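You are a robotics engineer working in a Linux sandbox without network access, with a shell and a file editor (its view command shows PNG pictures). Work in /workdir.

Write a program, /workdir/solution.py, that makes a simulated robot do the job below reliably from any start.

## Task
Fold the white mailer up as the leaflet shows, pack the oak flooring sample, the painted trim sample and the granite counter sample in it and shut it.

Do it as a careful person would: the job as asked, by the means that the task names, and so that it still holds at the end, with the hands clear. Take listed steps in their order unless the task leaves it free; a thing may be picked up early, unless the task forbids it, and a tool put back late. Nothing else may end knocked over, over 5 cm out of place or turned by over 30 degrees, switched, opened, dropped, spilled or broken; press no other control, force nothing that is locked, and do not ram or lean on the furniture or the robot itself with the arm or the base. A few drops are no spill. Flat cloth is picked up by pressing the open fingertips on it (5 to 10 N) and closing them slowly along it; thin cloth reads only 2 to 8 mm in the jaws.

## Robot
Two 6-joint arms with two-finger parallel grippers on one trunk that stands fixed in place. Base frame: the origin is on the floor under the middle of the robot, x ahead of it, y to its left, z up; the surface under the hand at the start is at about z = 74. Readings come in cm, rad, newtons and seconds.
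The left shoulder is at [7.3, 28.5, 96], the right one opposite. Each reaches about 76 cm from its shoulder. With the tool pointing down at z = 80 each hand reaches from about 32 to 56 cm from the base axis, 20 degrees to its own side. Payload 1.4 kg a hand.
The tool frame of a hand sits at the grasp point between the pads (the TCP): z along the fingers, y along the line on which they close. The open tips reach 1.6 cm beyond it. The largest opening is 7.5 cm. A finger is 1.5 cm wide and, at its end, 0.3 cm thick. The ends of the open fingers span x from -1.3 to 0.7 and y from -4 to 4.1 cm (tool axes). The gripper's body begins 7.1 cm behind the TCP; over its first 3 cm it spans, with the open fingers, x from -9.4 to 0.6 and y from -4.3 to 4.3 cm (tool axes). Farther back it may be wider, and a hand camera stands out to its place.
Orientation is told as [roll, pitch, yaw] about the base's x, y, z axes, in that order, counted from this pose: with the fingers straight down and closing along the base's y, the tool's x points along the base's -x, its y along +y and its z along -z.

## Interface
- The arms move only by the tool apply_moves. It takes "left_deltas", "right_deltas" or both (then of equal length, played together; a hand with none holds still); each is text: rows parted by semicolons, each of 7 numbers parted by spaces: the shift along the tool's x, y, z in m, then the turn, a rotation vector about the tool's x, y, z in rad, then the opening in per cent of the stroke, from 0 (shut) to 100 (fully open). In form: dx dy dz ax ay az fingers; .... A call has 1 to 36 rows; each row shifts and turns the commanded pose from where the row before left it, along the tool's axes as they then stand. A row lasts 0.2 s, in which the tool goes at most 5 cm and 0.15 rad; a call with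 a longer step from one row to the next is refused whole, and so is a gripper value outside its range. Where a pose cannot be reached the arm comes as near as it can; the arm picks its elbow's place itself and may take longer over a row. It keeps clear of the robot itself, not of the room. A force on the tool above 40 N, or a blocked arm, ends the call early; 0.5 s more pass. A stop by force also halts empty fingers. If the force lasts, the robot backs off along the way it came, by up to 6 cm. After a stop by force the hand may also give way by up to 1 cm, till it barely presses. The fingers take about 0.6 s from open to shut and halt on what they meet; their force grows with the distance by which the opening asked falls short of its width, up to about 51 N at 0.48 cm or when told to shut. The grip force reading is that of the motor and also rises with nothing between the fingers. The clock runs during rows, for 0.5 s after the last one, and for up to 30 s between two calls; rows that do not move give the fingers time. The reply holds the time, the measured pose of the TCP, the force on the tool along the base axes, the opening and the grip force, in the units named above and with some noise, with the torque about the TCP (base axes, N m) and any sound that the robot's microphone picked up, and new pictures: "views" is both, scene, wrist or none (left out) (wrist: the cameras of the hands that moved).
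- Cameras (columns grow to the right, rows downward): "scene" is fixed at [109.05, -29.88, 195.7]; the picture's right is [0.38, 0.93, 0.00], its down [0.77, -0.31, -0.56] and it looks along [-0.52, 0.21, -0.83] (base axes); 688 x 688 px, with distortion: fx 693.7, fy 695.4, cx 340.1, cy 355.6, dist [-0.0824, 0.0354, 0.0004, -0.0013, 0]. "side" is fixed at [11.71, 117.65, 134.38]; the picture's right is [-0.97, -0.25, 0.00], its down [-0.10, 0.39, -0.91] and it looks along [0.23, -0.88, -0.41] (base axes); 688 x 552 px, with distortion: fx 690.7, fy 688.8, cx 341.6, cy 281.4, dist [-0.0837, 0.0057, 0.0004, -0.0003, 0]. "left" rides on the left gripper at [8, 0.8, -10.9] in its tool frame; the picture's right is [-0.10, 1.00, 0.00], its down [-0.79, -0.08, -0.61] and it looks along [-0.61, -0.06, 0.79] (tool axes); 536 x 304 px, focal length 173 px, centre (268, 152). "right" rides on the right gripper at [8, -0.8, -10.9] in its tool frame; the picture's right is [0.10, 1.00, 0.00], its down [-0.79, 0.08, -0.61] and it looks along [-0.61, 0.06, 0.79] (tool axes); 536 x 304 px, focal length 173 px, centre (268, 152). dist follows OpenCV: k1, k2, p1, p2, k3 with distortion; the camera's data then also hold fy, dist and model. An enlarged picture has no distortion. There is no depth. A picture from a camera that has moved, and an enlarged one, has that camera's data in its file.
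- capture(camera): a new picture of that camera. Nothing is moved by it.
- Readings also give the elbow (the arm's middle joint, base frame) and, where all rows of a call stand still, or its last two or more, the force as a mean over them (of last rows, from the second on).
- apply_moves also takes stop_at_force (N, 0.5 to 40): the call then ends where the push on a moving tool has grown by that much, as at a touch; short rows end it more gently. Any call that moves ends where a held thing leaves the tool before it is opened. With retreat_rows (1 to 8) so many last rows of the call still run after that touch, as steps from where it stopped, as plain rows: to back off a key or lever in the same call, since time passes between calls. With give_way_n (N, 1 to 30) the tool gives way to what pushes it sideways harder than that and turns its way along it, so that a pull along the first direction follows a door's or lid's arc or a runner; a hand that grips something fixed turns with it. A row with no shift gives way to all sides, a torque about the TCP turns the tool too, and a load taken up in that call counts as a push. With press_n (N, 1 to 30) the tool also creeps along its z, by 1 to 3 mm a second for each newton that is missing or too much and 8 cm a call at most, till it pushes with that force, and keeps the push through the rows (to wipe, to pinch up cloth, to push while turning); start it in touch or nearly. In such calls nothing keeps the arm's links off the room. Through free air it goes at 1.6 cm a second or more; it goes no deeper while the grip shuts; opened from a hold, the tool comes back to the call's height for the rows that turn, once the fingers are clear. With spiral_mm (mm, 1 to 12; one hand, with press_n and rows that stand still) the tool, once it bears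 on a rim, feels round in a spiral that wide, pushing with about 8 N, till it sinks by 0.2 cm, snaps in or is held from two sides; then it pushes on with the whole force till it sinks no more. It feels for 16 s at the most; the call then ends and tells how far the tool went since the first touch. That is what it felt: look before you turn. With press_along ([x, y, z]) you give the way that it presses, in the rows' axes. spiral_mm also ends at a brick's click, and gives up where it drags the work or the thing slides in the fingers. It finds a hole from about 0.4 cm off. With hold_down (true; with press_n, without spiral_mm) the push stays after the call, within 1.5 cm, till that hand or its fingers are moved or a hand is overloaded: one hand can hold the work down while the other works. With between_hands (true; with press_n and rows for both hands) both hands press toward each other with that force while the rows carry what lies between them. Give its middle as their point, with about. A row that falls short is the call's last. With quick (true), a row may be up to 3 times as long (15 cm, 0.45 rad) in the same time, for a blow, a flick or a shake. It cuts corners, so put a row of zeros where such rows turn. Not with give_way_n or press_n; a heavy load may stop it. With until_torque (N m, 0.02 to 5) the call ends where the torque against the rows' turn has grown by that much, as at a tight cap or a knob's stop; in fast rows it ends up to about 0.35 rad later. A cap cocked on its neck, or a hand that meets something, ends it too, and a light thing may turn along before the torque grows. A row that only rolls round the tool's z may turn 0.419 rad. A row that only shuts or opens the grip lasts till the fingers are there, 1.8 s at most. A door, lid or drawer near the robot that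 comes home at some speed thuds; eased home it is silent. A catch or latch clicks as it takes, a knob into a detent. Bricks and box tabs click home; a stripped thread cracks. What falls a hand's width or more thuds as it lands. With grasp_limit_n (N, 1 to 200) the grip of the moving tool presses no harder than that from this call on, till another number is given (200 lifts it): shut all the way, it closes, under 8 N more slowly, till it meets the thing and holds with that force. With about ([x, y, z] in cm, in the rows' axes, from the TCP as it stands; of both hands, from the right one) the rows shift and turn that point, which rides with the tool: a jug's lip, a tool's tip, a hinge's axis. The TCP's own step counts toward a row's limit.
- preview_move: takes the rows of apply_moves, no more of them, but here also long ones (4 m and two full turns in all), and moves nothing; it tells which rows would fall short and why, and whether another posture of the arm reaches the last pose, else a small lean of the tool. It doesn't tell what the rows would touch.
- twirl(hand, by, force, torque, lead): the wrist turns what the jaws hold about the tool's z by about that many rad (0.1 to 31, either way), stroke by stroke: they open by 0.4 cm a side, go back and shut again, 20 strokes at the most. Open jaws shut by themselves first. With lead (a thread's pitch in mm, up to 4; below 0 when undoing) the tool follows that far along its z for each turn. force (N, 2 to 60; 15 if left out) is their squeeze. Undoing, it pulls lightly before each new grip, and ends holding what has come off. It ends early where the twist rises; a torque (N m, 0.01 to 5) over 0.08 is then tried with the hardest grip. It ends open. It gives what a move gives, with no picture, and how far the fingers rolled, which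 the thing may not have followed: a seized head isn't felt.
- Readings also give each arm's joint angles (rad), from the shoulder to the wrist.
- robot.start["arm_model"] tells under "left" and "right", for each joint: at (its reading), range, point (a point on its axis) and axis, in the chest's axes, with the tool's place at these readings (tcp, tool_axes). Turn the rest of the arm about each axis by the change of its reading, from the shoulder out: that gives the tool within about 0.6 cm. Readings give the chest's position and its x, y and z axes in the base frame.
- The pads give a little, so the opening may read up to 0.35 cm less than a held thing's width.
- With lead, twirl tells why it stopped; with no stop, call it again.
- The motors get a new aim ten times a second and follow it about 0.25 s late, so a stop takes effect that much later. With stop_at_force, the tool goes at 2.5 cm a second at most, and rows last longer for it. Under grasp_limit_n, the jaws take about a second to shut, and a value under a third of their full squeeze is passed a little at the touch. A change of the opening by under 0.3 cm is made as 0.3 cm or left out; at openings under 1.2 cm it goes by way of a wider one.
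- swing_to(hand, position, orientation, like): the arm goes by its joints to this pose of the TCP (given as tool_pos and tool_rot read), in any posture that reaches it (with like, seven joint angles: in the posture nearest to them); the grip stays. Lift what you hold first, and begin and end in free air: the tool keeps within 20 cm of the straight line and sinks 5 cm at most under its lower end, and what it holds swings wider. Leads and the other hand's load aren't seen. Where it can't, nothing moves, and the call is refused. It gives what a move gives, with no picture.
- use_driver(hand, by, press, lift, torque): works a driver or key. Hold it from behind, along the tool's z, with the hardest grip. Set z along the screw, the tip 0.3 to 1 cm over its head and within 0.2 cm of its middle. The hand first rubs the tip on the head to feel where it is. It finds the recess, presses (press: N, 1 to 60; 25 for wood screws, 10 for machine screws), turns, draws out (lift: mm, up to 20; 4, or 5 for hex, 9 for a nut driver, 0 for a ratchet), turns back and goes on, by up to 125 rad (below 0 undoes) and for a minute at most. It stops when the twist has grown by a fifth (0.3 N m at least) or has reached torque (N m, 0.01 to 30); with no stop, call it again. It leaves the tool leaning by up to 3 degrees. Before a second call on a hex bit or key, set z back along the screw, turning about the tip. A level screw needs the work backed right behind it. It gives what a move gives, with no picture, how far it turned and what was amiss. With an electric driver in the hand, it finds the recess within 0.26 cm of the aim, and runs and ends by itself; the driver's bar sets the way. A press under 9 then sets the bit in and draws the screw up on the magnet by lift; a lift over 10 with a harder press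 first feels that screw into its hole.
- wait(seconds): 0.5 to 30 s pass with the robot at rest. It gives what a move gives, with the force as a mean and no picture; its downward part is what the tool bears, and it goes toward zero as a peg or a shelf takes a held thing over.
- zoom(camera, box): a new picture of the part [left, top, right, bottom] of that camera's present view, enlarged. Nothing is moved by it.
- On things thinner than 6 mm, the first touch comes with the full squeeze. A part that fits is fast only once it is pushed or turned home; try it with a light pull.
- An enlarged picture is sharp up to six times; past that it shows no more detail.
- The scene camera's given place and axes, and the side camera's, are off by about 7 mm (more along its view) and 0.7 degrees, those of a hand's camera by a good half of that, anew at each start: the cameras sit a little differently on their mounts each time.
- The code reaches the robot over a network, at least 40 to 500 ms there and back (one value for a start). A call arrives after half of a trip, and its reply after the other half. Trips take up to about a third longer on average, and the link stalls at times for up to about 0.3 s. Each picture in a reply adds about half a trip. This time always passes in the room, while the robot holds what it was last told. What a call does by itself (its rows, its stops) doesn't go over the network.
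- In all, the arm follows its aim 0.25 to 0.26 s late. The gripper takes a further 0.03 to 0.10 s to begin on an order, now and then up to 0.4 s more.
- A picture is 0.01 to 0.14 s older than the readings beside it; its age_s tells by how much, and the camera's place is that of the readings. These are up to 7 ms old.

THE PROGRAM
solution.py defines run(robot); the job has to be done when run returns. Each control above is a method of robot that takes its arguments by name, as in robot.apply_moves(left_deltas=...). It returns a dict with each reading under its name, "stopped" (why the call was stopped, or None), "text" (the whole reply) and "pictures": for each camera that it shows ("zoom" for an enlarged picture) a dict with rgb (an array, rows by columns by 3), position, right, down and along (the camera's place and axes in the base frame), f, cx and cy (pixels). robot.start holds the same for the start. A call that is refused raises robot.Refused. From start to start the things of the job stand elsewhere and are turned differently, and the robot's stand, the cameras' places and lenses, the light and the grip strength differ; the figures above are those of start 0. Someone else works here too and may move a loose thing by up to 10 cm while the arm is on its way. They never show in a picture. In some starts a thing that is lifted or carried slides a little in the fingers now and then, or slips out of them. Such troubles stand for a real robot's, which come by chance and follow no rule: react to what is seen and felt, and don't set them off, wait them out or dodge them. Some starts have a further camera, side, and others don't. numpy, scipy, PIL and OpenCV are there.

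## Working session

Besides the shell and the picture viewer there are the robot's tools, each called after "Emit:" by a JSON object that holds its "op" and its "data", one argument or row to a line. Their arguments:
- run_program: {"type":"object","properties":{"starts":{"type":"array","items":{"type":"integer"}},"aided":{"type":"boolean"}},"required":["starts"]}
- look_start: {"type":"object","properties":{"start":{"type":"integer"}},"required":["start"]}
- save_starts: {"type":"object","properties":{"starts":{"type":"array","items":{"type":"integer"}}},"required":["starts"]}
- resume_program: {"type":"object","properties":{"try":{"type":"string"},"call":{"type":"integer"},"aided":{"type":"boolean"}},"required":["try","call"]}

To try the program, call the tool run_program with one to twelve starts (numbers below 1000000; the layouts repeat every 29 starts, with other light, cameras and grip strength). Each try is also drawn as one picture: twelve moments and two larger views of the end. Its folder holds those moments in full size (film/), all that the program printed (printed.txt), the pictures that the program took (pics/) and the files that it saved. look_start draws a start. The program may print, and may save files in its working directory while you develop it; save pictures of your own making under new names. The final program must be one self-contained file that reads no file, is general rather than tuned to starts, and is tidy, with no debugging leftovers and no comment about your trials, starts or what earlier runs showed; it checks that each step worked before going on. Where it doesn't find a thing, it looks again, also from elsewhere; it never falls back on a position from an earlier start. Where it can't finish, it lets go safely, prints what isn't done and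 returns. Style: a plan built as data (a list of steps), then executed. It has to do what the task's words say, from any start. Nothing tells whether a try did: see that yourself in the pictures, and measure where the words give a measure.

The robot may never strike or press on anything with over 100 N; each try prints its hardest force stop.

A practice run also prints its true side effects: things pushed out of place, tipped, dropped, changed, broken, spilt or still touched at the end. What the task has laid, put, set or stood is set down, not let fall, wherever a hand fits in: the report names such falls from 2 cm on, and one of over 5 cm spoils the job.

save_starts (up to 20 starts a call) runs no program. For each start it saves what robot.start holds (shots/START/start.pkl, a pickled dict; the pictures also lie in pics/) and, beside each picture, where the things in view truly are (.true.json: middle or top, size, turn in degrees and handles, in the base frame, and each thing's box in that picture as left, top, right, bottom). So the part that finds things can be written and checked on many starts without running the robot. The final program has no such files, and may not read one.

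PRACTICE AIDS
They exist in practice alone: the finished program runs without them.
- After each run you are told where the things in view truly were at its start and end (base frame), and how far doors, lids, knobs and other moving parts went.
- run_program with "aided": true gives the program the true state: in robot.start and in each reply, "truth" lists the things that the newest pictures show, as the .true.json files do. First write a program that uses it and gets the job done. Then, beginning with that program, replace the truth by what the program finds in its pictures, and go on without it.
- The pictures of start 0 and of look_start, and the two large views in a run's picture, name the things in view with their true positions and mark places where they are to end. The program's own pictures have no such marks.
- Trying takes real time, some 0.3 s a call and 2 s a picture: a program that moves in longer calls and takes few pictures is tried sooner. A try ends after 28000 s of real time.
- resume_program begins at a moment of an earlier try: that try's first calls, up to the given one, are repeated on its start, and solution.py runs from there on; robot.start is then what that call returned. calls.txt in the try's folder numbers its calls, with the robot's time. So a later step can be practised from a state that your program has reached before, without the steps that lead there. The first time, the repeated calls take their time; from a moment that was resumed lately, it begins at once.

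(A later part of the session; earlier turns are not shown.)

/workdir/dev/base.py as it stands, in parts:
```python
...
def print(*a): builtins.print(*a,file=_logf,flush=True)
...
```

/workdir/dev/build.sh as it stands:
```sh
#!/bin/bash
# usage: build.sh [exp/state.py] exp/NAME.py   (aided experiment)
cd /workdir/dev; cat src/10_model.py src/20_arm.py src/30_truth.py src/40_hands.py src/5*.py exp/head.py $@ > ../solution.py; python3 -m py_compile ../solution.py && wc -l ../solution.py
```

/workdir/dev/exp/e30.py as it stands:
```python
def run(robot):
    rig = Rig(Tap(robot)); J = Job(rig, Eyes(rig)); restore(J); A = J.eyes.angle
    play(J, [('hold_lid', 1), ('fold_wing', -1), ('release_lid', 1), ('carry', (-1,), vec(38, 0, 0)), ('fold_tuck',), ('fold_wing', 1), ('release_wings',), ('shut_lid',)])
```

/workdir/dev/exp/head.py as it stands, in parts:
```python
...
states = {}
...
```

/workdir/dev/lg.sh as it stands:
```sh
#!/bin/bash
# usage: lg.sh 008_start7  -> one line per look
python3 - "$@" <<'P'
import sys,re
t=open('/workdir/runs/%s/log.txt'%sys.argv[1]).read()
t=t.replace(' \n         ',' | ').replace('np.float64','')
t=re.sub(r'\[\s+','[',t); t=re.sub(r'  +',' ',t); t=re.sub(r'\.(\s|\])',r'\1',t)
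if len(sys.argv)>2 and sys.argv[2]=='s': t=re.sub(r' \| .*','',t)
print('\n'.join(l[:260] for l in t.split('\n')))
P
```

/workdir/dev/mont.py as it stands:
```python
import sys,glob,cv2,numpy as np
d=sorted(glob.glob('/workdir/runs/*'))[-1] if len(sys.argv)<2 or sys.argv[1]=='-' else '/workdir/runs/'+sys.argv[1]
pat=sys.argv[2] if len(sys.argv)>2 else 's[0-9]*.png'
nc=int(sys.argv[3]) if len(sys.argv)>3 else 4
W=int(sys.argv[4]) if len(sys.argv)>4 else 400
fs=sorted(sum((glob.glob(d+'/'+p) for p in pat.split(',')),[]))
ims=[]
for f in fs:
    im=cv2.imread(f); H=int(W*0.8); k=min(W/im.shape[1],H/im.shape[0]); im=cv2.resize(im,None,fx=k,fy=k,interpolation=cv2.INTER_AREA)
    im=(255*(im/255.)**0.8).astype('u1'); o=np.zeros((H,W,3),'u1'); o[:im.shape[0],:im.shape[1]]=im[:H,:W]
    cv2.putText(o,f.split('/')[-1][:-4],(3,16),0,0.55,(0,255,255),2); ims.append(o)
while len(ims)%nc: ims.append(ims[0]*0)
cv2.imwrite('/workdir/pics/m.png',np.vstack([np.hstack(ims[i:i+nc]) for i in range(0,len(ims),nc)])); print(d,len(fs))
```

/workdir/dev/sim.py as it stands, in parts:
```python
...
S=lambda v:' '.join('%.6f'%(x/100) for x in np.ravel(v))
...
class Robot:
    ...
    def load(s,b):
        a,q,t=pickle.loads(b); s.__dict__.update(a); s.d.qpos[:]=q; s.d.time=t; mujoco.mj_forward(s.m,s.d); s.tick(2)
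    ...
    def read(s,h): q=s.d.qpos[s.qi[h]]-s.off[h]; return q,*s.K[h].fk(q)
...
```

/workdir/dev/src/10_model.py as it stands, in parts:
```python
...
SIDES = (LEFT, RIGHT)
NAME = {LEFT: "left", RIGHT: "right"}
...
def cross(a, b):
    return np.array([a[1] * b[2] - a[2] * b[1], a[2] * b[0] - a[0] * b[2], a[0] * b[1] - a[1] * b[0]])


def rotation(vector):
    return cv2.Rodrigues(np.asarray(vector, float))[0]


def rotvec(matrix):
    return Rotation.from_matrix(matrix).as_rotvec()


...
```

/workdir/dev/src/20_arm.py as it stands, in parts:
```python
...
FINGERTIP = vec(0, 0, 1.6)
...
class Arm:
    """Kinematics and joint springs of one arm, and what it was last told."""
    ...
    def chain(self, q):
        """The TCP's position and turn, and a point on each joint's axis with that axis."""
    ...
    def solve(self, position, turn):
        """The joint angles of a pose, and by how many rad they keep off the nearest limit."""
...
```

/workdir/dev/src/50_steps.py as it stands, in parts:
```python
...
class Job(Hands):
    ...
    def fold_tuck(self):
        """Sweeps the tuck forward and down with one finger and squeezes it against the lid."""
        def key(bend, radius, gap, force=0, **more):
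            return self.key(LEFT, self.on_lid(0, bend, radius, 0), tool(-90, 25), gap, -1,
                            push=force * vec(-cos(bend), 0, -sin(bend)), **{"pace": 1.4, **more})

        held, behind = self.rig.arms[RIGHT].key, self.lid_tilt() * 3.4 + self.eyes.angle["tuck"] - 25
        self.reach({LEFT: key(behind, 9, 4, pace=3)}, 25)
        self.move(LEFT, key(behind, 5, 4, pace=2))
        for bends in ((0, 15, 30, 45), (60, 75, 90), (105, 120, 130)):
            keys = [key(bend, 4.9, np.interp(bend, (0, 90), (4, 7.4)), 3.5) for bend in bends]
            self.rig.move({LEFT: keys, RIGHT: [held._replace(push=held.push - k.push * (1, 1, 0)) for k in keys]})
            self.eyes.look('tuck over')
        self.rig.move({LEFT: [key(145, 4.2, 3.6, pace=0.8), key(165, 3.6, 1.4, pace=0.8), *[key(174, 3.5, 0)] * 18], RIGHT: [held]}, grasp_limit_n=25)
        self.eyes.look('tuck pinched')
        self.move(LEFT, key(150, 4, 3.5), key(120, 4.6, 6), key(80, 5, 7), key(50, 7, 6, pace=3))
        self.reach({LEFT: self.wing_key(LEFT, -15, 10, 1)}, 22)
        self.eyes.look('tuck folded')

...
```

View /workdir/pics/m.png

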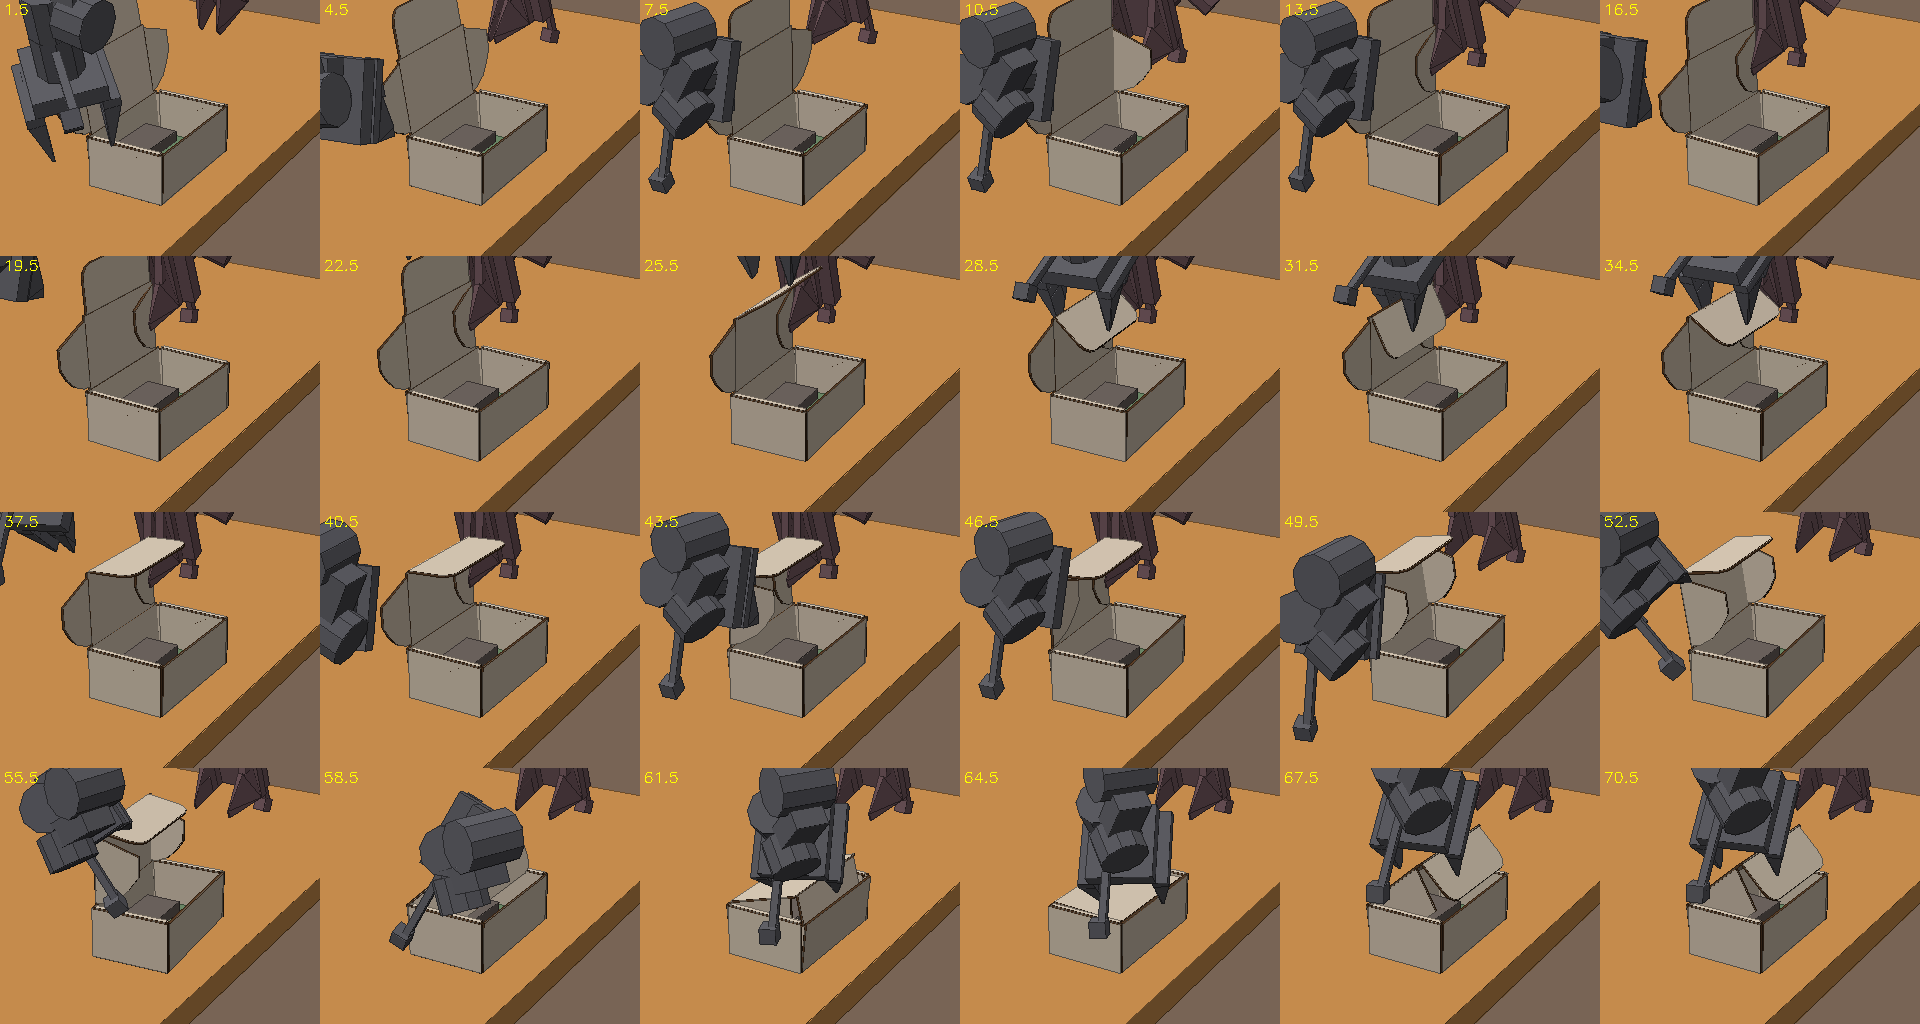

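```bash
cd /workdir/dev; sed -i 's/self.on_lid(0, bend, radius, 0), tool(-90, 25), gap, -1,/self.on_lid(0, bend, radius, 2), tool(-90, 29), gap, -1,/; s/self.reach({LEFT: key(behind, 9, 4, pace=3)}, 25)/self.reach({LEFT: key(behind, 7.5, 4, pace=3)}, 24)/' src/50_steps.py; ./build.sh exp/state.py exp/e30.py;  RES=032_start25:143 N=200 python3 pre.py 26 | tail -22; grep IK /tmp/pre/log.txt
```

```text
859 ../solution.py
3 lid let go   t16 [36.8  1.2 -2.7] tilt 0 lid=3 lw=1 
== carry [(-1,), array([38.,  0.,  0.])] call 14
4 carried      t18 [36.9  0.9 -2.1] tilt 0  
== fold_tuck [] call 16
5 tuck over    t25 [37.6  0.3  4.4] tilt 0 bw=87 lid=5 tuck=46 
6 tuck over    t26 [37.5  0.3  4. ] tilt 0 lid=3 tuck=93 
7 tuck over    t28 [37.5  0.2  3.6] tilt 0 tuck=134 
8 tuck pinched t33 [37.5  0.1  2.7] tilt 0 bw=85 lid=5 tuck=154 
9 tuck folded  t39 [37.5  0.1  2.4] tilt 0 lid=4 tuck=88 
== fold_wing [1] call 31
10 wing swept   t43 [37.5 -0.   1.9] tilt 0 lw=121 
11 wing pinched t45 [37.5 -0.6  4.5] tilt 0 lw=172 
== release_wings [] call 35
12 wings let go t50 [37.5 -1.   5. ] tilt 0 lid=-4 lw=97 rw=103 
== shut_lid [] call 41
13 by lid       t53 [37.5 -1.   5. ] tilt 0  
14 lid 47       t57 [37.5 -1.5  4.1] tilt 0 lid=44 tuck=113 
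15 lid 63       t59 [38.  -2.   0.6] tilt 0 lid=67 tuck=102 
16 lid down     t63 [37.9 -1.9  0.8] tilt 0 fw=88 bw=90 lid=92 tuck=88 
17 lid let go   t66 [37.9 -1.8  1. ] tilt 0 fw=89 bw=85 lid=53 
18 end          t69 [37.9 -1.8  1. ] tilt 0  
{'hh': (6.0, 'lpbase', 'rnbase', 34.0)}
      IK left [-0.07  0.68  1.04  1.55  0.98  1.61] -0.01
```

Emit:
{"op": "resume_program", "data": {
  "try": "032_start25",
  "call": 274,
  "aided": true
}}

```text
start 25: the program ran to its end; ended at 434 s after 60 calls; force stops 0; side effects: sample box flap is still touched; picture: runs/034_start25/film.png
truly, at the start (base frame, cm): white mailer middle [39.4, 3.9, 74.1], turned -99.0 degrees; oak flooring sample middle [41.2, 39.4, 74.8], turned 143.0 degrees; white mailer inside top [39.8, 3.9, 74.3], turned -99.0 degrees; painted trim sample middle [52.7, -32.2, 74.8], turned 8.0 degrees; granite counter sample middle [55.7, -18.2, 74.8], turned 105.0 degrees; white mailer left front ear middle [32.4, 16.5, 74.1], turned to -0.0 degrees (shut 90.0, open 0.0); white mailer front wall middle [30.6, 5.2, 74.1], turned to 0.0 degrees (shut 90.0, open 0.0); white mailer left outer wall middle [41.3, 16.7, 74.1], turned to -0.0 degrees (shut 90.0, open 0.0); white mailer left wall top middle [41.9, 20.5, 74.1], turned to 0.0 degrees (shut 90.0, open 0.0); white mailer left inner wall middle [42.5, 24.3, 74.1], turned to 0.0 degrees (shut 90.0, open 0.0); white mailer right front ear middle [29.0, -6.0, 74.1], turned to -0.0 degrees (shut 90.0, open 0.0); white mailer left back ear middle [49.8, 13.9, 74.1], turned to 0.0 degrees (shut 90.0, open 0.0); white mailer back wall middle [48.3, 2.6, 74.1], turned to -0.0 degrees (shut 90.0, open 0.0); white mailer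 right outer wall middle [37.5, -8.8, 74.1], turned to -0.0 degrees (shut 90.0, open 0.0); white mailer right wall top middle [36.9, -12.7, 74.1], turned to 0.0 degrees (shut 90.0, open 0.0); white mailer right back ear middle [46.4, -8.7, 74.1], turned to 0.0 degrees (shut 90.0, open 0.0)
truly, at the end (base frame, cm): white mailer middle [36.6, 0.4, 74.1], turned -85.0 degrees; painted trim sample middle [36.7, 0.9, 76.7], turned 90.0 degrees; granite counter sample middle [37.4, 1.8, 78.3], turned -89.0 degrees; white mailer left lid wing middle [35.4, 8.2, 81.8], turned to 98.4 degrees (shut 90.0, open 0.0); white mailer left wall top middle [35.8, 9.4, 81.3], turned to 88.1 degrees (shut 90.0, open 0.0); white mailer tuck flap middle [30.0, -0.1, 87.9], turned to 12.8 degrees (shut 90.0, open 0.0); white mailer lid middle [37.4, 0.5, 84.1], turned to 56.5 degrees (shut 90.0, open 0.0); white mailer left front ear middle [32.8, 9.1, 77.6], turned to 89.5 degrees (shut 90.0, open 0.0); white mailer left outer wall middle [35.8, 9.7, 77.7], turned to 89.6 degrees (shut 90.0, open 0.0); white mailer right wall top middle [37.3, -8.6, 81.3], turned to 87.8 degrees (shut 90.0, open 0.0); white mailer front wall middle [31.1, 0.0, 77.7], turned to 89.5 degrees (shut 90.0, open 0.0); white mailer right lid wing middle [36.7, -7.2, 81.9], turned to 103.2 degrees (shut 90.0, open 0.0); white mailer right outer wall middle [37.3, -8.9, 77.7], turned to 89.6 degrees (shut 90.0, open 0.0); white mailer right inner wall middle [37.3, -8.2, 77.8], turned to 91.6 degrees (shut 90.0, open 0.0); white mailer back wall middle [41.9, 0.9, 77.7], turned to 91.1 degrees (shut 90.0, open 0.0)
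truly, parts that move: white mailer left front ear turns from 90 (shut) to 0 (open) degrees: -0 at the start, -0 to 89.5 on the way, 89.5 at the end; white mailer front wall turns from 90 (shut) to 0 (open) degrees: 0 at the start, 0 to 89.5 on the way, 89.5 at the end; white mailer left outer wall turns from 90 (shut) to 0 (open) degrees: -0 at the start, -0 to 89.6 on the way, 89.6 at the end; white mailer left wall top turns from 90 (shut) to 0 (open) degrees: 0 at the start, 0 to 88.2 on the way, 88.1 at the end; white mailer left inner wall turns from 90 (shut) to 0 (open) degrees: 0 at the start, 0 to 91.3 on the way, 91.3 at the end; white mailer right front ear turns from 90 (shut) to 0 (open) degrees: -0 at the start, -0 to -0 on the way, -0 at the end; white mailer left back ear turns from 90 (shut) to 0 (open) degrees: 0 at the start, 0 to 0 on the way, 0 at the end; white mailer back wall turns from 90 (shut) to 0 (open) degrees: -0 at the start, -0 to 91.1 on the way, 91.1 at the end
```

```bash
cd /workdir/dev; ./lg.sh 034_start25; python3 mont.py 034_start25 's0[2-9].png,s1[0-8].png' 5 390
```

```text
== hold_lid [1] call 0
0 lid held t367 [37.5 0.2 2 ] tilt 0 fw=89 bw=89 lfe=90 lbe=90 low=90 lwt=88 liw=91 rfe=90 rbe=90 row=90 rwt=88 riw=92 | l tip [5.9 7 11.3] gap 0.22 F [2 2 8] r tip [7.7 -18.1 11.5] gap 0.96 F [-1 0 0]
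== fold_wing [-1] call 6
1 wing swept t372 [37.3 0.3 0 ] tilt 0 lw=3 rw=125 | l tip [5.8 7.1 11.3] gap 0.22 F [1 1 5] r tip [5.4 -6.1 11.1] gap 5.02 F [-2 -2 0]
2 wing pinched t375 [36.9 0.4 -2 ] tilt 0 lw=6 rw=172 | l tip [5.8 7.2 11.3] gap 0.25 F [1 1 5] r tip [5.7 -5.4 10.9] gap 0.56 F [1 -2 0]
== release_lid [1] call 10
3 lid let go t377 [37.1 0.7 -4 ] tilt 0 lw=1 | l tip [5.1 18.5 14.4] gap 2.94 F [-4 -3 0] r tip [5.7 -5.5 10.9] gap 0.53 F [0 -0 1]
== carry [(-1,), array([38., 0., 0])] call 14
4 carried t379 [37.5 0.7 -2 ] tilt 0 lid=-3 | l tip [5.3 18.3 14.4] gap 2.94 F [-1 -0 0] r tip [6 -5.7 10.8] gap 0.53 F [-3 0 2]
== fold_tuck [] call 16
 IK left [-0.01 0.62 1.18 1.54 1.08 1.71] -0.00
5 tuck over t386 [37.9 0.2 4 ] tilt 0 lid=3 tuck=17 | l tip [7.1 2.1 21.1] gap 5.64 F [12 -2 6] r tip [5.5 -5.8 10.8] gap 0.59 F [-5 -0 1]
6 tuck over t387 [37.8 0.2 4 ] tilt 0 tuck=27 | l tip [8.4 1.7 19.3] gap 7.38 F [9 -1 8] r tip [5.4 -5.8 10.8] gap 0.59 F [-4 -1 3]
7 tuck over t389 [37.7 0.3 4 ] tilt 0 bw=91 lid=1 tuck=34 | l tip [9.9 1.3 16.2] gap 7.38 F [1 0 8] r tip [5.2 -5.8 10.8] gap 0.59 F [-0 -1 3]
8 tuck pinched t394 [37.6 0.2 4 ] tilt 0 tuck=27 | l tip [7.1 1.5 14.9] gap 0.00 F [2 0 2] r tip [5.3 -5.8 10.7] gap 0.59 F [-3 -1 2]
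9 tuck folded t400 [36.6 0.8 2 ] tilt 0 bw=89 lid=-3 tuck=14 | l tip [9.2 17.6 10.2] gap 1.18 F [2 3 1] r tip [6 -6 10.7] gap 0.53 F [-0 0 1]
== fold_wing [1] call 31
10 wing swept t404 [36.8 0.7 2 ] tilt 0 lw=120 | l tip [4.8 6.3 11.2] gap 5.21 F [-4 2 3] r tip [5.9 -6 10.7] gap 0.50 F [0 -1 1]
11 wing pinched t407 [36.6 0.4 4 ] tilt 0 lw=172 | l tip [5.7 5.6 11.1] gap 0.56 F [0 1 -0] r tip [5.9 -5.9 10.7] gap 0.53 F [-2 -1 2]
== release_wings [] call 35
12 wings let go t412 [36.6 0.4 4 ] tilt 0 lid=-1 lw=99 rw=104 | l tip [3.9 16.9 11.5] gap 6.01 F [-1 -2 -2] r tip [4.3 -16.7 11.8] gap 5.98 F [-5 3 1]
== shut_lid [] call 41
13 by lid t416 [36.6 0.4 4 ] tilt 0 | l tip [7.2 13.2 17.7] gap 7.50 F [-1 -0 -1] r tip [1.7 -21 11.6] gap 5.98 F [-1 1 0]
14 lid 47 t421 [36.6 0.4 4 ] tilt 0 bw=91 lid=59 | l tip [-1 4.7 13.3] gap 3.72 F [-2 1 5] r tip [1.7 -21 11.6] gap 5.98 F [-2 1 -1]
15 lid 63 t423 [36.6 0.4 4 ] tilt 0 lid=76 | l tip [-2.3 4.8 10.7] gap 3.72 F [0 0 -3] r tip [1.7 -21 11.6] gap 5.98 F [-0 1 0]
16 lid down t427 [36.6 0.4 5 ] tilt 0 lid=88 | l tip [-4.7 3.9 8.2] gap 7.47 F [-0 1 7] r tip [1.4 -21 11.6] gap 5.98 F [0 0 0]
17 lid let go t429 [36.6 0.4 5 ] tilt 0 lid=57 | l tip [-2.8 8 14.7] gap 7.47 F [-0 0 -2] r tip [1.4 -21 11.6] gap 5.98 F [-1 2 1]
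18 end t433 [36.6 0.4 5 ] tilt 0 | l tip [-2.8 8 14.7] gap 7.47 F [-0 -1 -1] r tip [1.4 -21 11.6] gap 5.98 F [0 0 0]

/workdir/runs/034_start25 17
```

View /workdir/pics/m.png

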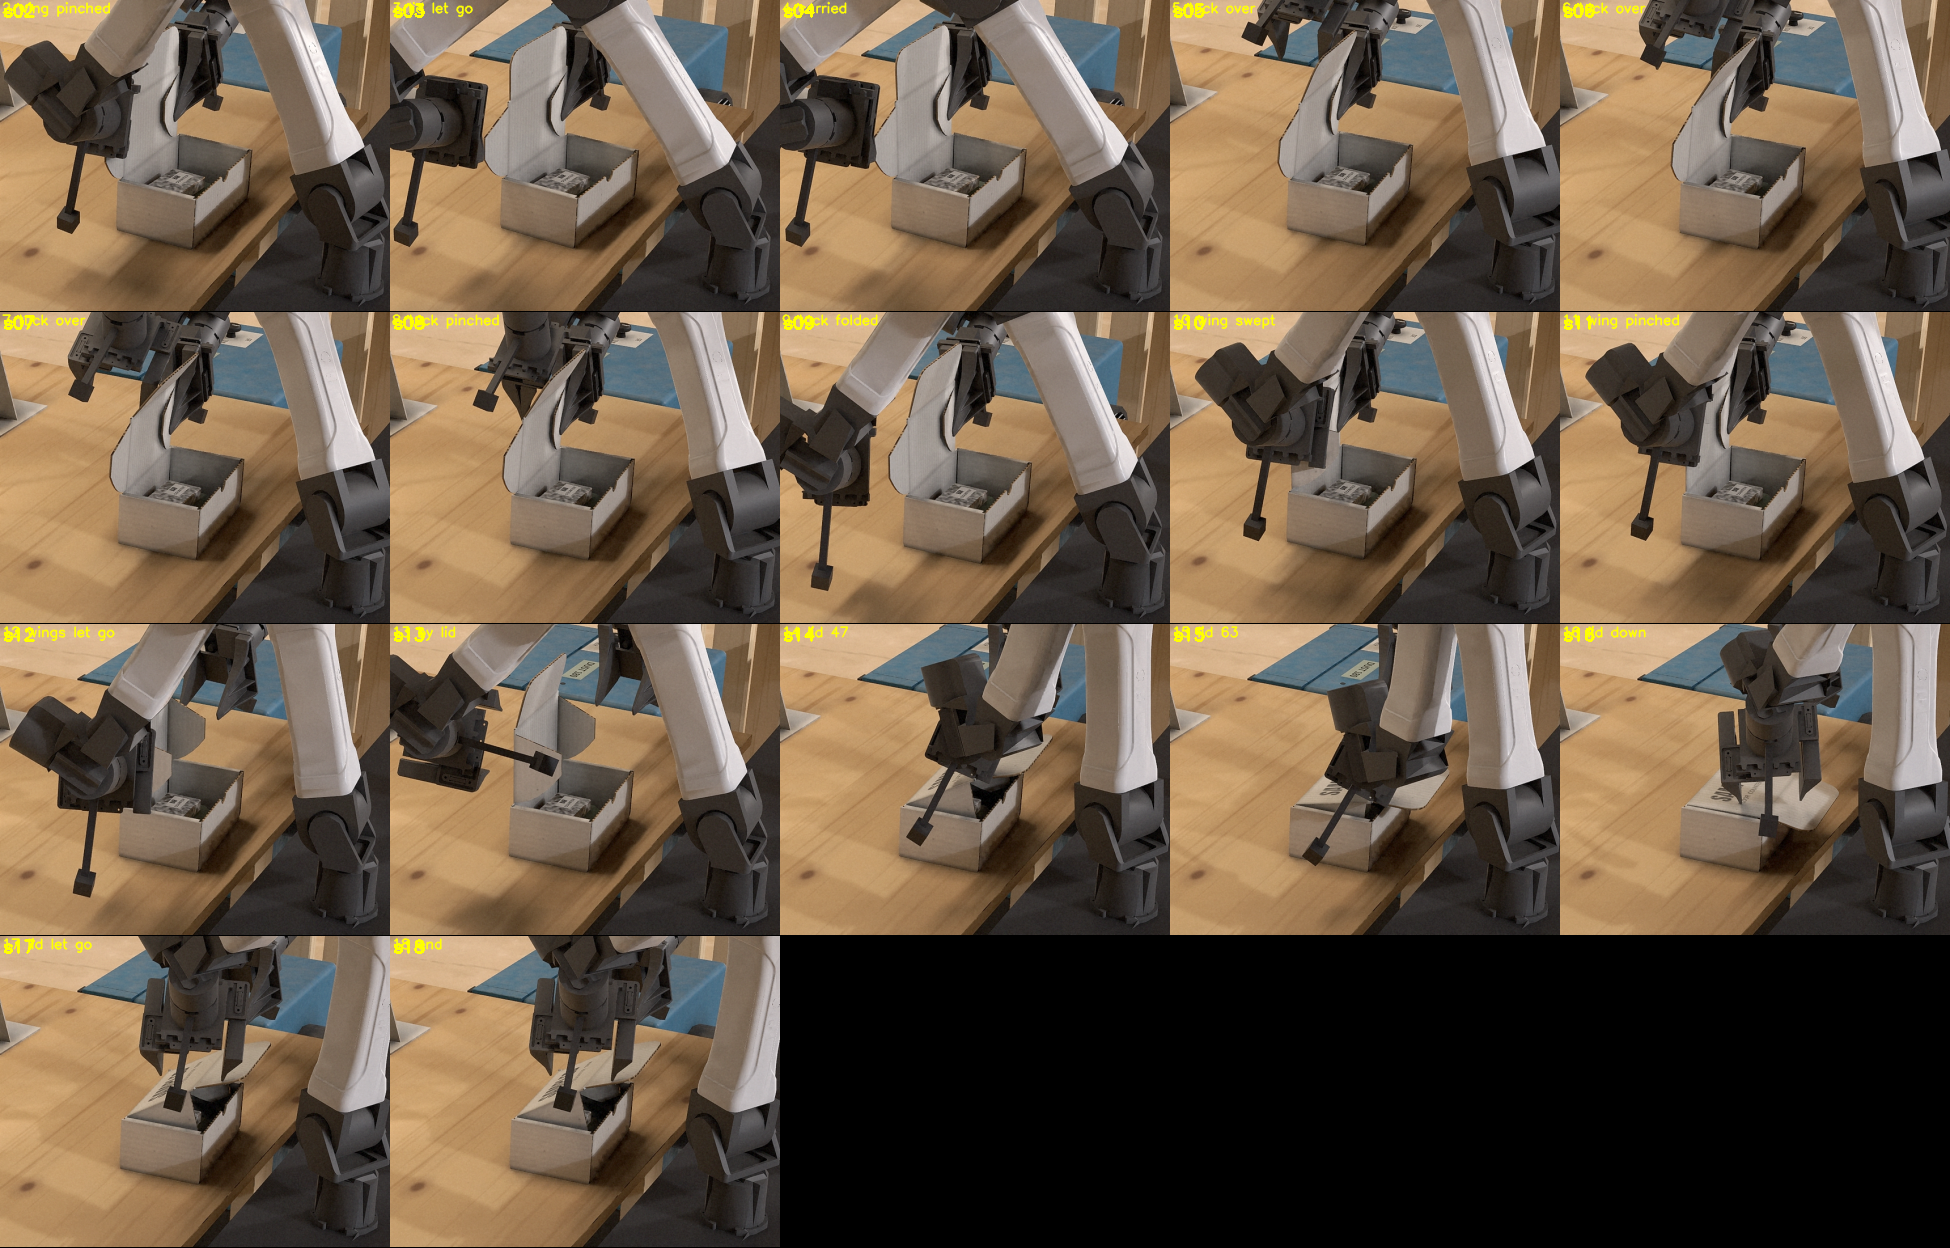

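```bash
cd /workdir/dev; cat > a.py <<'E'
from t import *
import re
for run,call0 in (('034_start25',16),('033_start25',0)):
  rec=pickle.load(open('/workdir/runs/%s/rec.pkl'%run,'rb')); S=pickle.load(open('/workdir/runs/%s/states.pkl'%run,'rb'))
  told={s:S[call0][0][s]['told'] for s in SIDES}; arms={s:Arm(s,rec[0][2]) for s in SIDES}
  for i,(n,kw,r,p) in enumerate(rec):
    if i<=call0 or i>call0+14 or n!='apply_moves': continue
    for s in SIDES:
        t=kw.get(NAME[s]+'_deltas'); a=arms[s]; a.read(r)
        if t:
            for row in t.split(';'):
                v=np.array(row.split(),float); told[s]=(told[s][0]+told[s][1]@v[:3]*100,told[s][1]@rotation(v[3:6]))
        q=a.solve(*told[s])[0]; tau=(q-a.joints)*a.STIFFNESS; P,T,pts,ax=a.chain(a.joints); Jm=np.cross(ax,P+T@FINGERTIP-pts)
        F=np.linalg.lstsq(Jm/a.FRICTION[:,None],tau/a.FRICTION,rcond=None)[0]; C=Jm.T@np.diag(1/a.STIFFNESS)@Jm
        print(run[:3],i,NAME[s][0],'cmd-meas',(told[s][0]+told[s][1]@FINGERTIP-P-T@FINGERTIP).round(1),'tau',tau.round(0),'F',F.round(1),'res',(tau-Jm@F).round(0),'C',np.diag(C).round(2),C[0,2].round(2))
E
python3 a.py
```

```text
034 17 l cmd-meas [ 0.2  0.2 -0.2] tau [   4.  511. -891.  116.  -16.   -3.] F [-2.7  2.3 -0. ] res [ -21.  515. -939.   31.   -7.    9.] C [0.53 0.56 0.56] 0.11
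034 17 r cmd-meas [-0.1 -0.2 -0.4] tau [-23.  23.  33.  10.   8. -10.] F [ 0.1 -0.5 -0.5] res [ -3.   3.  20.   7.  -4. -10.] C [0.53 0.28 0.51] 0.16
034 18 l cmd-meas [-0.1 -0.1 -0.1] tau [ -29.  125. -197.   33.   -9.   -5.] F [-0.9  0.4 -0.3] res [ -21.  108. -224.    6.  -10.   -1.] C [0.55 0.54 0.47] 0.09
034 18 r cmd-meas [-0.1 -0.3 -0.4] tau [-22.  27.  19.  18.   8. -13.] F [-0.  -0.6 -0.6] res [ -2.   3.  -0.  12.  -4. -14.] C [0.53 0.28 0.51] 0.16
034 19 l cmd-meas [-4.1  0.4 -2.1] tau [-163.  240.   62.  197.   48.  -32.] F [-7.3  1.1 -2.7] res [  -6.  112. -179.    8.   -2.    2.] C [0.57 0.52 0.48] 0.16
034 19 r cmd-meas [ 0.6 -0.6  0. ] tau [-89. -34.  33. -44.  21.  46.] F [ 0.1 -2.3  0.9] res [  2.  -2.  43. -45.  11.  46.] C [0.53 0.29 0.51] 0.17
034 21 l cmd-meas [-4.8  1.  -4.3] tau [-154.  426.  197.  203.   40.  -22.] F [-6.1  0.5 -6.7] res [  -6.   99. -170.   12.    1.    8.] C [0.57 0.54 0.54] 0.23
034 21 r cmd-meas [-0.5 -0.3 -0.3] tau [-27. -31. 127. -25.  10.  70.] F [-1.8 -2.1  0.6] res [  6. -31.  69. -60.  16.  61.] C [0.53 0.29 0.51] 0.16
034 23 l cmd-meas [-3.6  1.5 -4.1] tau [-88. 405. 151. 164.  -5.   1.] F [-3.5  1.  -6.7] res [ -33.   64. -174.   20.   -6.   20.] C [0.59 0.55 0.56] 0.26
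034 23 r cmd-meas [-1.3 -0.2 -0.7] tau [  4.  27. 117.  35.  -4.  65.] F [-4.  -2.7  0.5] res [  6.  -4. -21. -40.  13.  47.] C [0.53 0.28 0.51] 0.16
034 25 l cmd-meas [-1.9  0.8 -1.7] tau [-53. 173.  43.  96.  -5. -11.] F [-2.8  1.2 -2.3] res [ -21.   48. -116.    7.   -8.    1.] C [0.61 0.53 0.49] 0.22
034 25 r cmd-meas [-0.2 -0.3 -0.3] tau [-21. -20.  74. -18.  19.  63.] F [-1.5 -1.8  0. ] res [  9. -39.  13. -50.  17.  56.] C [0.52 0.28 0.51] 0.16
034 27 l cmd-meas [-2.4 -0.3 -0.1] tau [-129.   67. -140.  134.   48.  -33.] F [-6.   1.1  1.8] res [  -7.  144. -215.    5.   -6.   -7.] C [0.56 0.51 0.47] 0.16
034 27 r cmd-meas [ 0.7 -0.6 -0.3] tau [-89. -27.  72. -67.  33.  46.] F [ 1.1 -1.7  0.1] res [  1. -13.  98. -54.  11.  50.] C [0.52 0.27 0.5 ] 0.15
034 28 l cmd-meas [-0.3  0.3 -0.1] tau [ 40. -20.  -8.  52.  -9.  25.] F [-1.3  1.5 -0.2] res [ -4. -41. -51.  32.   4.  29.] C [0.45 0.32 0.44] 0.19
034 28 r cmd-meas [ 0.3 -0.5 -0.3] tau [-61. -50.  75. -27.  31.  18.] F [ 0.7 -1.3 -0.4] res [  5. -62.  76. -23.   8.  20.] C [0.52 0.27 0.5 ] 0.15
033 1 l cmd-meas [ 0.3  0.2 -0.2] tau [ 26.  84. -95.  18.  -4.   8.] F [-0.1  0.6 -0.3] res [   3.   74. -106.   14.    5.    8.] C [0.39 0.32 0.55] 0.13
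033 1 r cmd-meas [-0.3  0.2  0.2] tau [ -1. -69. 139. -21. -23.   7.] F [0.3 0.3 0.8] res [ -8. -37. 162. -18.  -6.   8.] C [0.4  0.27 0.43] 0.16
033 2 l cmd-meas [ 0.3  0.2 -0.2] tau [  27.   95. -111.   27.   -2.   13.] F [-0.2  0.7 -0.3] res [   4.   82. -128.   20.    7.   14.] C [0.39 0.32 0.55] 0.13
033 2 r cmd-meas [-1.3 -0.4 -1.5] tau [ 39.  17. 223.  21.  38.  14.] F [-0.6  0.4 -3.2] res [  10. -116.  121.  -15.   10.   12.] C [0.55 0.26 0.5 ] 0.17
033 7 l cmd-meas [-0.9 -0.7  0.3] tau [-124.  -52.  -56.   55.   18.   -9.] F [-1.9 -1.5 -1.1] res [ -20.  -99. -133.   19.  -11.    1.] C [0.48 0.29 0.61] 0.17
033 7 r cmd-meas [-1.1 -0.4 -1.5] tau [ 38.  19. 201.  21.  47.  27.] F [-0.8  0.1 -3.4] res [  13. -125.   87.  -20.   16.   24.] C [0.55 0.26 0.5 ] 0.17
033 8 l cmd-meas [-2.8 -0.5 -1.8] tau [-163.   45.  111.  144.   37.  -17.] F [-5.  -0.7 -3.9] res [ -20. -110. -155.   25.   -8.    5.] C [0.48 0.25 0.58] 0.18
033 8 r cmd-meas [ 0.3 -0.6 -1.1] tau [ -4.  10.  79. -20.  83.  58.] F [ 0.7 -0.2 -3.5] res [  20. -124.    7.  -42.   31.   60.] C [0.55 0.26 0.5 ] 0.17
033 10 l cmd-meas [-2.9  0.5 -4.3] tau [-88. 293. 207. 182. -20.  -4.] F [-2.3 -0.8 -8.9] res [  -5.  -50. -157.   25.    2.   10.] C [0.5  0.24 0.57] 0.2
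033 10 r cmd-meas [-1.  -0.4 -1.5] tau [ 38.  26. 180.   9.  58.  78.] F [-1.9 -0.8 -3.3] res [  21. -127.   26.  -51.   34.   69.] C [0.55 0.26 0.5 ] 0.17
033 12 l cmd-meas [-1.7  1.1 -4.6] tau [-18. 320. 181. 164. -75.  15.] F [  1.4  -1.3 -10.4] res [  -5.  -89. -114.   27.    5.   17.] C [0.5  0.26 0.58] 0.21
033 12 r cmd-meas [-2.2 -0.2 -1.8] tau [ 85.  66. 231.  53.  30.  65.] F [-3.6 -0.6 -3.5] res [  17. -112.   17.  -34.   26.   48.] C [0.55 0.25 0.5 ] 0.17
033 14 l cmd-meas [ 0.2  0.2 -0. ] tau [ 11. -10. -20.  -5. -13. -10.] F [-0.1  0.4 -0.3] res [ -5. -21. -28.  -7.  -4. -10.] C [0.41 0.31 0.44] 0.18
033 14 r cmd-meas [-0.3 -0.7 -1.5] tau [-11.  41. 140.  -2.  72.  50.] F [-0.2 -0.9 -3.5] res [  15. -100.   37.  -37.   25.   49.] C [0.55 0.25 0.49] 0.16
```

```bash
cd /workdir/dev; cat >> a.py <<'E'
        if run[:3]=='034' and s==1: print('     q',q.round(3),'meas',a.joints.round(3),r['left_joint angles'], (P+T@FINGERTIP).round(1), rotvec(T.T@told[s][1]).round(3))
E
python3 a.py | grep -B1 "  q " | cut -c1-230
```

```text
034 17 l cmd-meas [ 0.2  0.2 -0.2] tau [   4.  511. -891.  116.  -16.   -3.] F [-2.7  2.3 -0. ] res [ -21.  515. -939.   31.   -7.    9.] C [0.53 0.56 0.56] 0.11
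     q [-0.48  1.02  0.27  1.5   0.43  1.05] meas [-0.48  0.95  0.41  1.43  0.44  1.06] [0.483, 0.951, 0.0, 0.405, 1.428, 1.126, -1.059] [51.   1.5 97.7] [-0.    0.01 -0.01]
--
034 18 l cmd-meas [-0.1 -0.1 -0.1] tau [ -29.  125. -197.   33.   -9.   -5.] F [-0.9  0.4 -0.3] res [ -21.  108. -224.    6.  -10.   -1.] C [0.55 0.54 0.47] 0.09
     q [-0.49  0.92  0.57  1.45  0.44  1.05] meas [-0.49  0.9   0.6   1.43  0.44  1.06] [0.489, 0.902, 0.0, 0.6, 1.433, 1.127, -1.058] [48.   2.8 94.6] [ 0.    0.01 -0.  ]
--
034 19 l cmd-meas [-4.1  0.4 -2.1] tau [-163.  240.   62.  197.   48.  -32.] F [-7.3  1.1 -2.7] res [  -6.  112. -179.    8.   -2.    2.] C [0.57 0.52 0.48] 0.16
     q [-0.56  0.61  1.17  1.22  0.43  0.98] meas [-0.54  0.57  1.16  1.09  0.39  1.01] [0.538, 0.574, 0.0, 1.155, 1.094, 1.176, -1.009] [44.8  2.7 95.1] [ 0.16  0.05 -0.08]
--
034 21 l cmd-meas [-4.8  1.  -4.3] tau [-154.  426.  197.  203.   40.  -22.] F [-6.1  0.5 -6.7] res [  -6.   99. -170.   12.    1.    8.] C [0.57 0.54 0.54] 0.23
     q [-0.56  0.57  1.38  0.97  0.38  0.87] meas [-0.54  0.51  1.35  0.84  0.35  0.89] [0.541, 0.511, 0.0, 1.351, 0.841, 1.225, -0.887] [46.1  2.5 93.3] [ 0.19  0.11 -0.08]
--
034 23 l cmd-meas [-3.6  1.5 -4.1] tau [-88. 405. 151. 164.  -5.   1.] F [-3.5  1.  -6.7] res [ -33.   64. -174.   20.   -6.   20.] C [0.59 0.55 0.56] 0.26
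     q [-0.53  0.63  1.41  0.84  0.37  0.9 ] meas [-0.52  0.57  1.39  0.74  0.37  0.9 ] [0.52, 0.571, 0.0, 1.384, 0.742, 1.199, -0.901] [47.5  2.3 90.2] [ 0.14  0.11 -0.06]
--
034 25 l cmd-meas [-1.9  0.8 -1.7] tau [-53. 173.  43.  96.  -5. -11.] F [-2.8  1.2 -2.3] res [ -21.   48. -116.    7.   -8.    1.] C [0.61 0.53 0.49] 0.22
     q [-0.55  0.59  1.44  0.85  0.39  0.88] meas [-0.54  0.56  1.43  0.79  0.4   0.89] [0.543, 0.564, 0.0, 1.429, 0.785, 1.173, -0.895] [44.6  2.2 88.9] [ 0.07  0.06 -0.04]
--
034 27 l cmd-meas [-2.4 -0.3 -0.1] tau [-129.   67. -140.  134.   48.  -33.] F [-6.   1.1  1.8] res [  -7.  144. -215.    5.   -6.   -7.] C [0.56 0.51 0.47] 0.16
     q [-0.59  0.48  1.26  1.11  0.38  0.84] meas [-0.57  0.47  1.28  1.03  0.34  0.87] [0.569, 0.471, 0.0, 1.279, 1.03, 1.229, -0.871] [42.8  2.9 96. ] [ 0.08  0.02 -0.04]
--
034 28 l cmd-meas [-0.3  0.3 -0.1] tau [ 40. -20.  -8.  52.  -9.  25.] F [-1.3  1.5 -0.2] res [ -4. -41. -51.  32.   4.  29.] C [0.45 0.32 0.44] 0.19
     q [0.12 0.5  2.09 0.17 1.19 1.11] meas [0.11 0.5  2.09 0.14 1.2  1.08] [-0.112, 0.506, 0.0, 2.089, 0.141, 0.375, -1.089] [45.2 18.7 84.2] [ 0.    0.01 -0.01]
```

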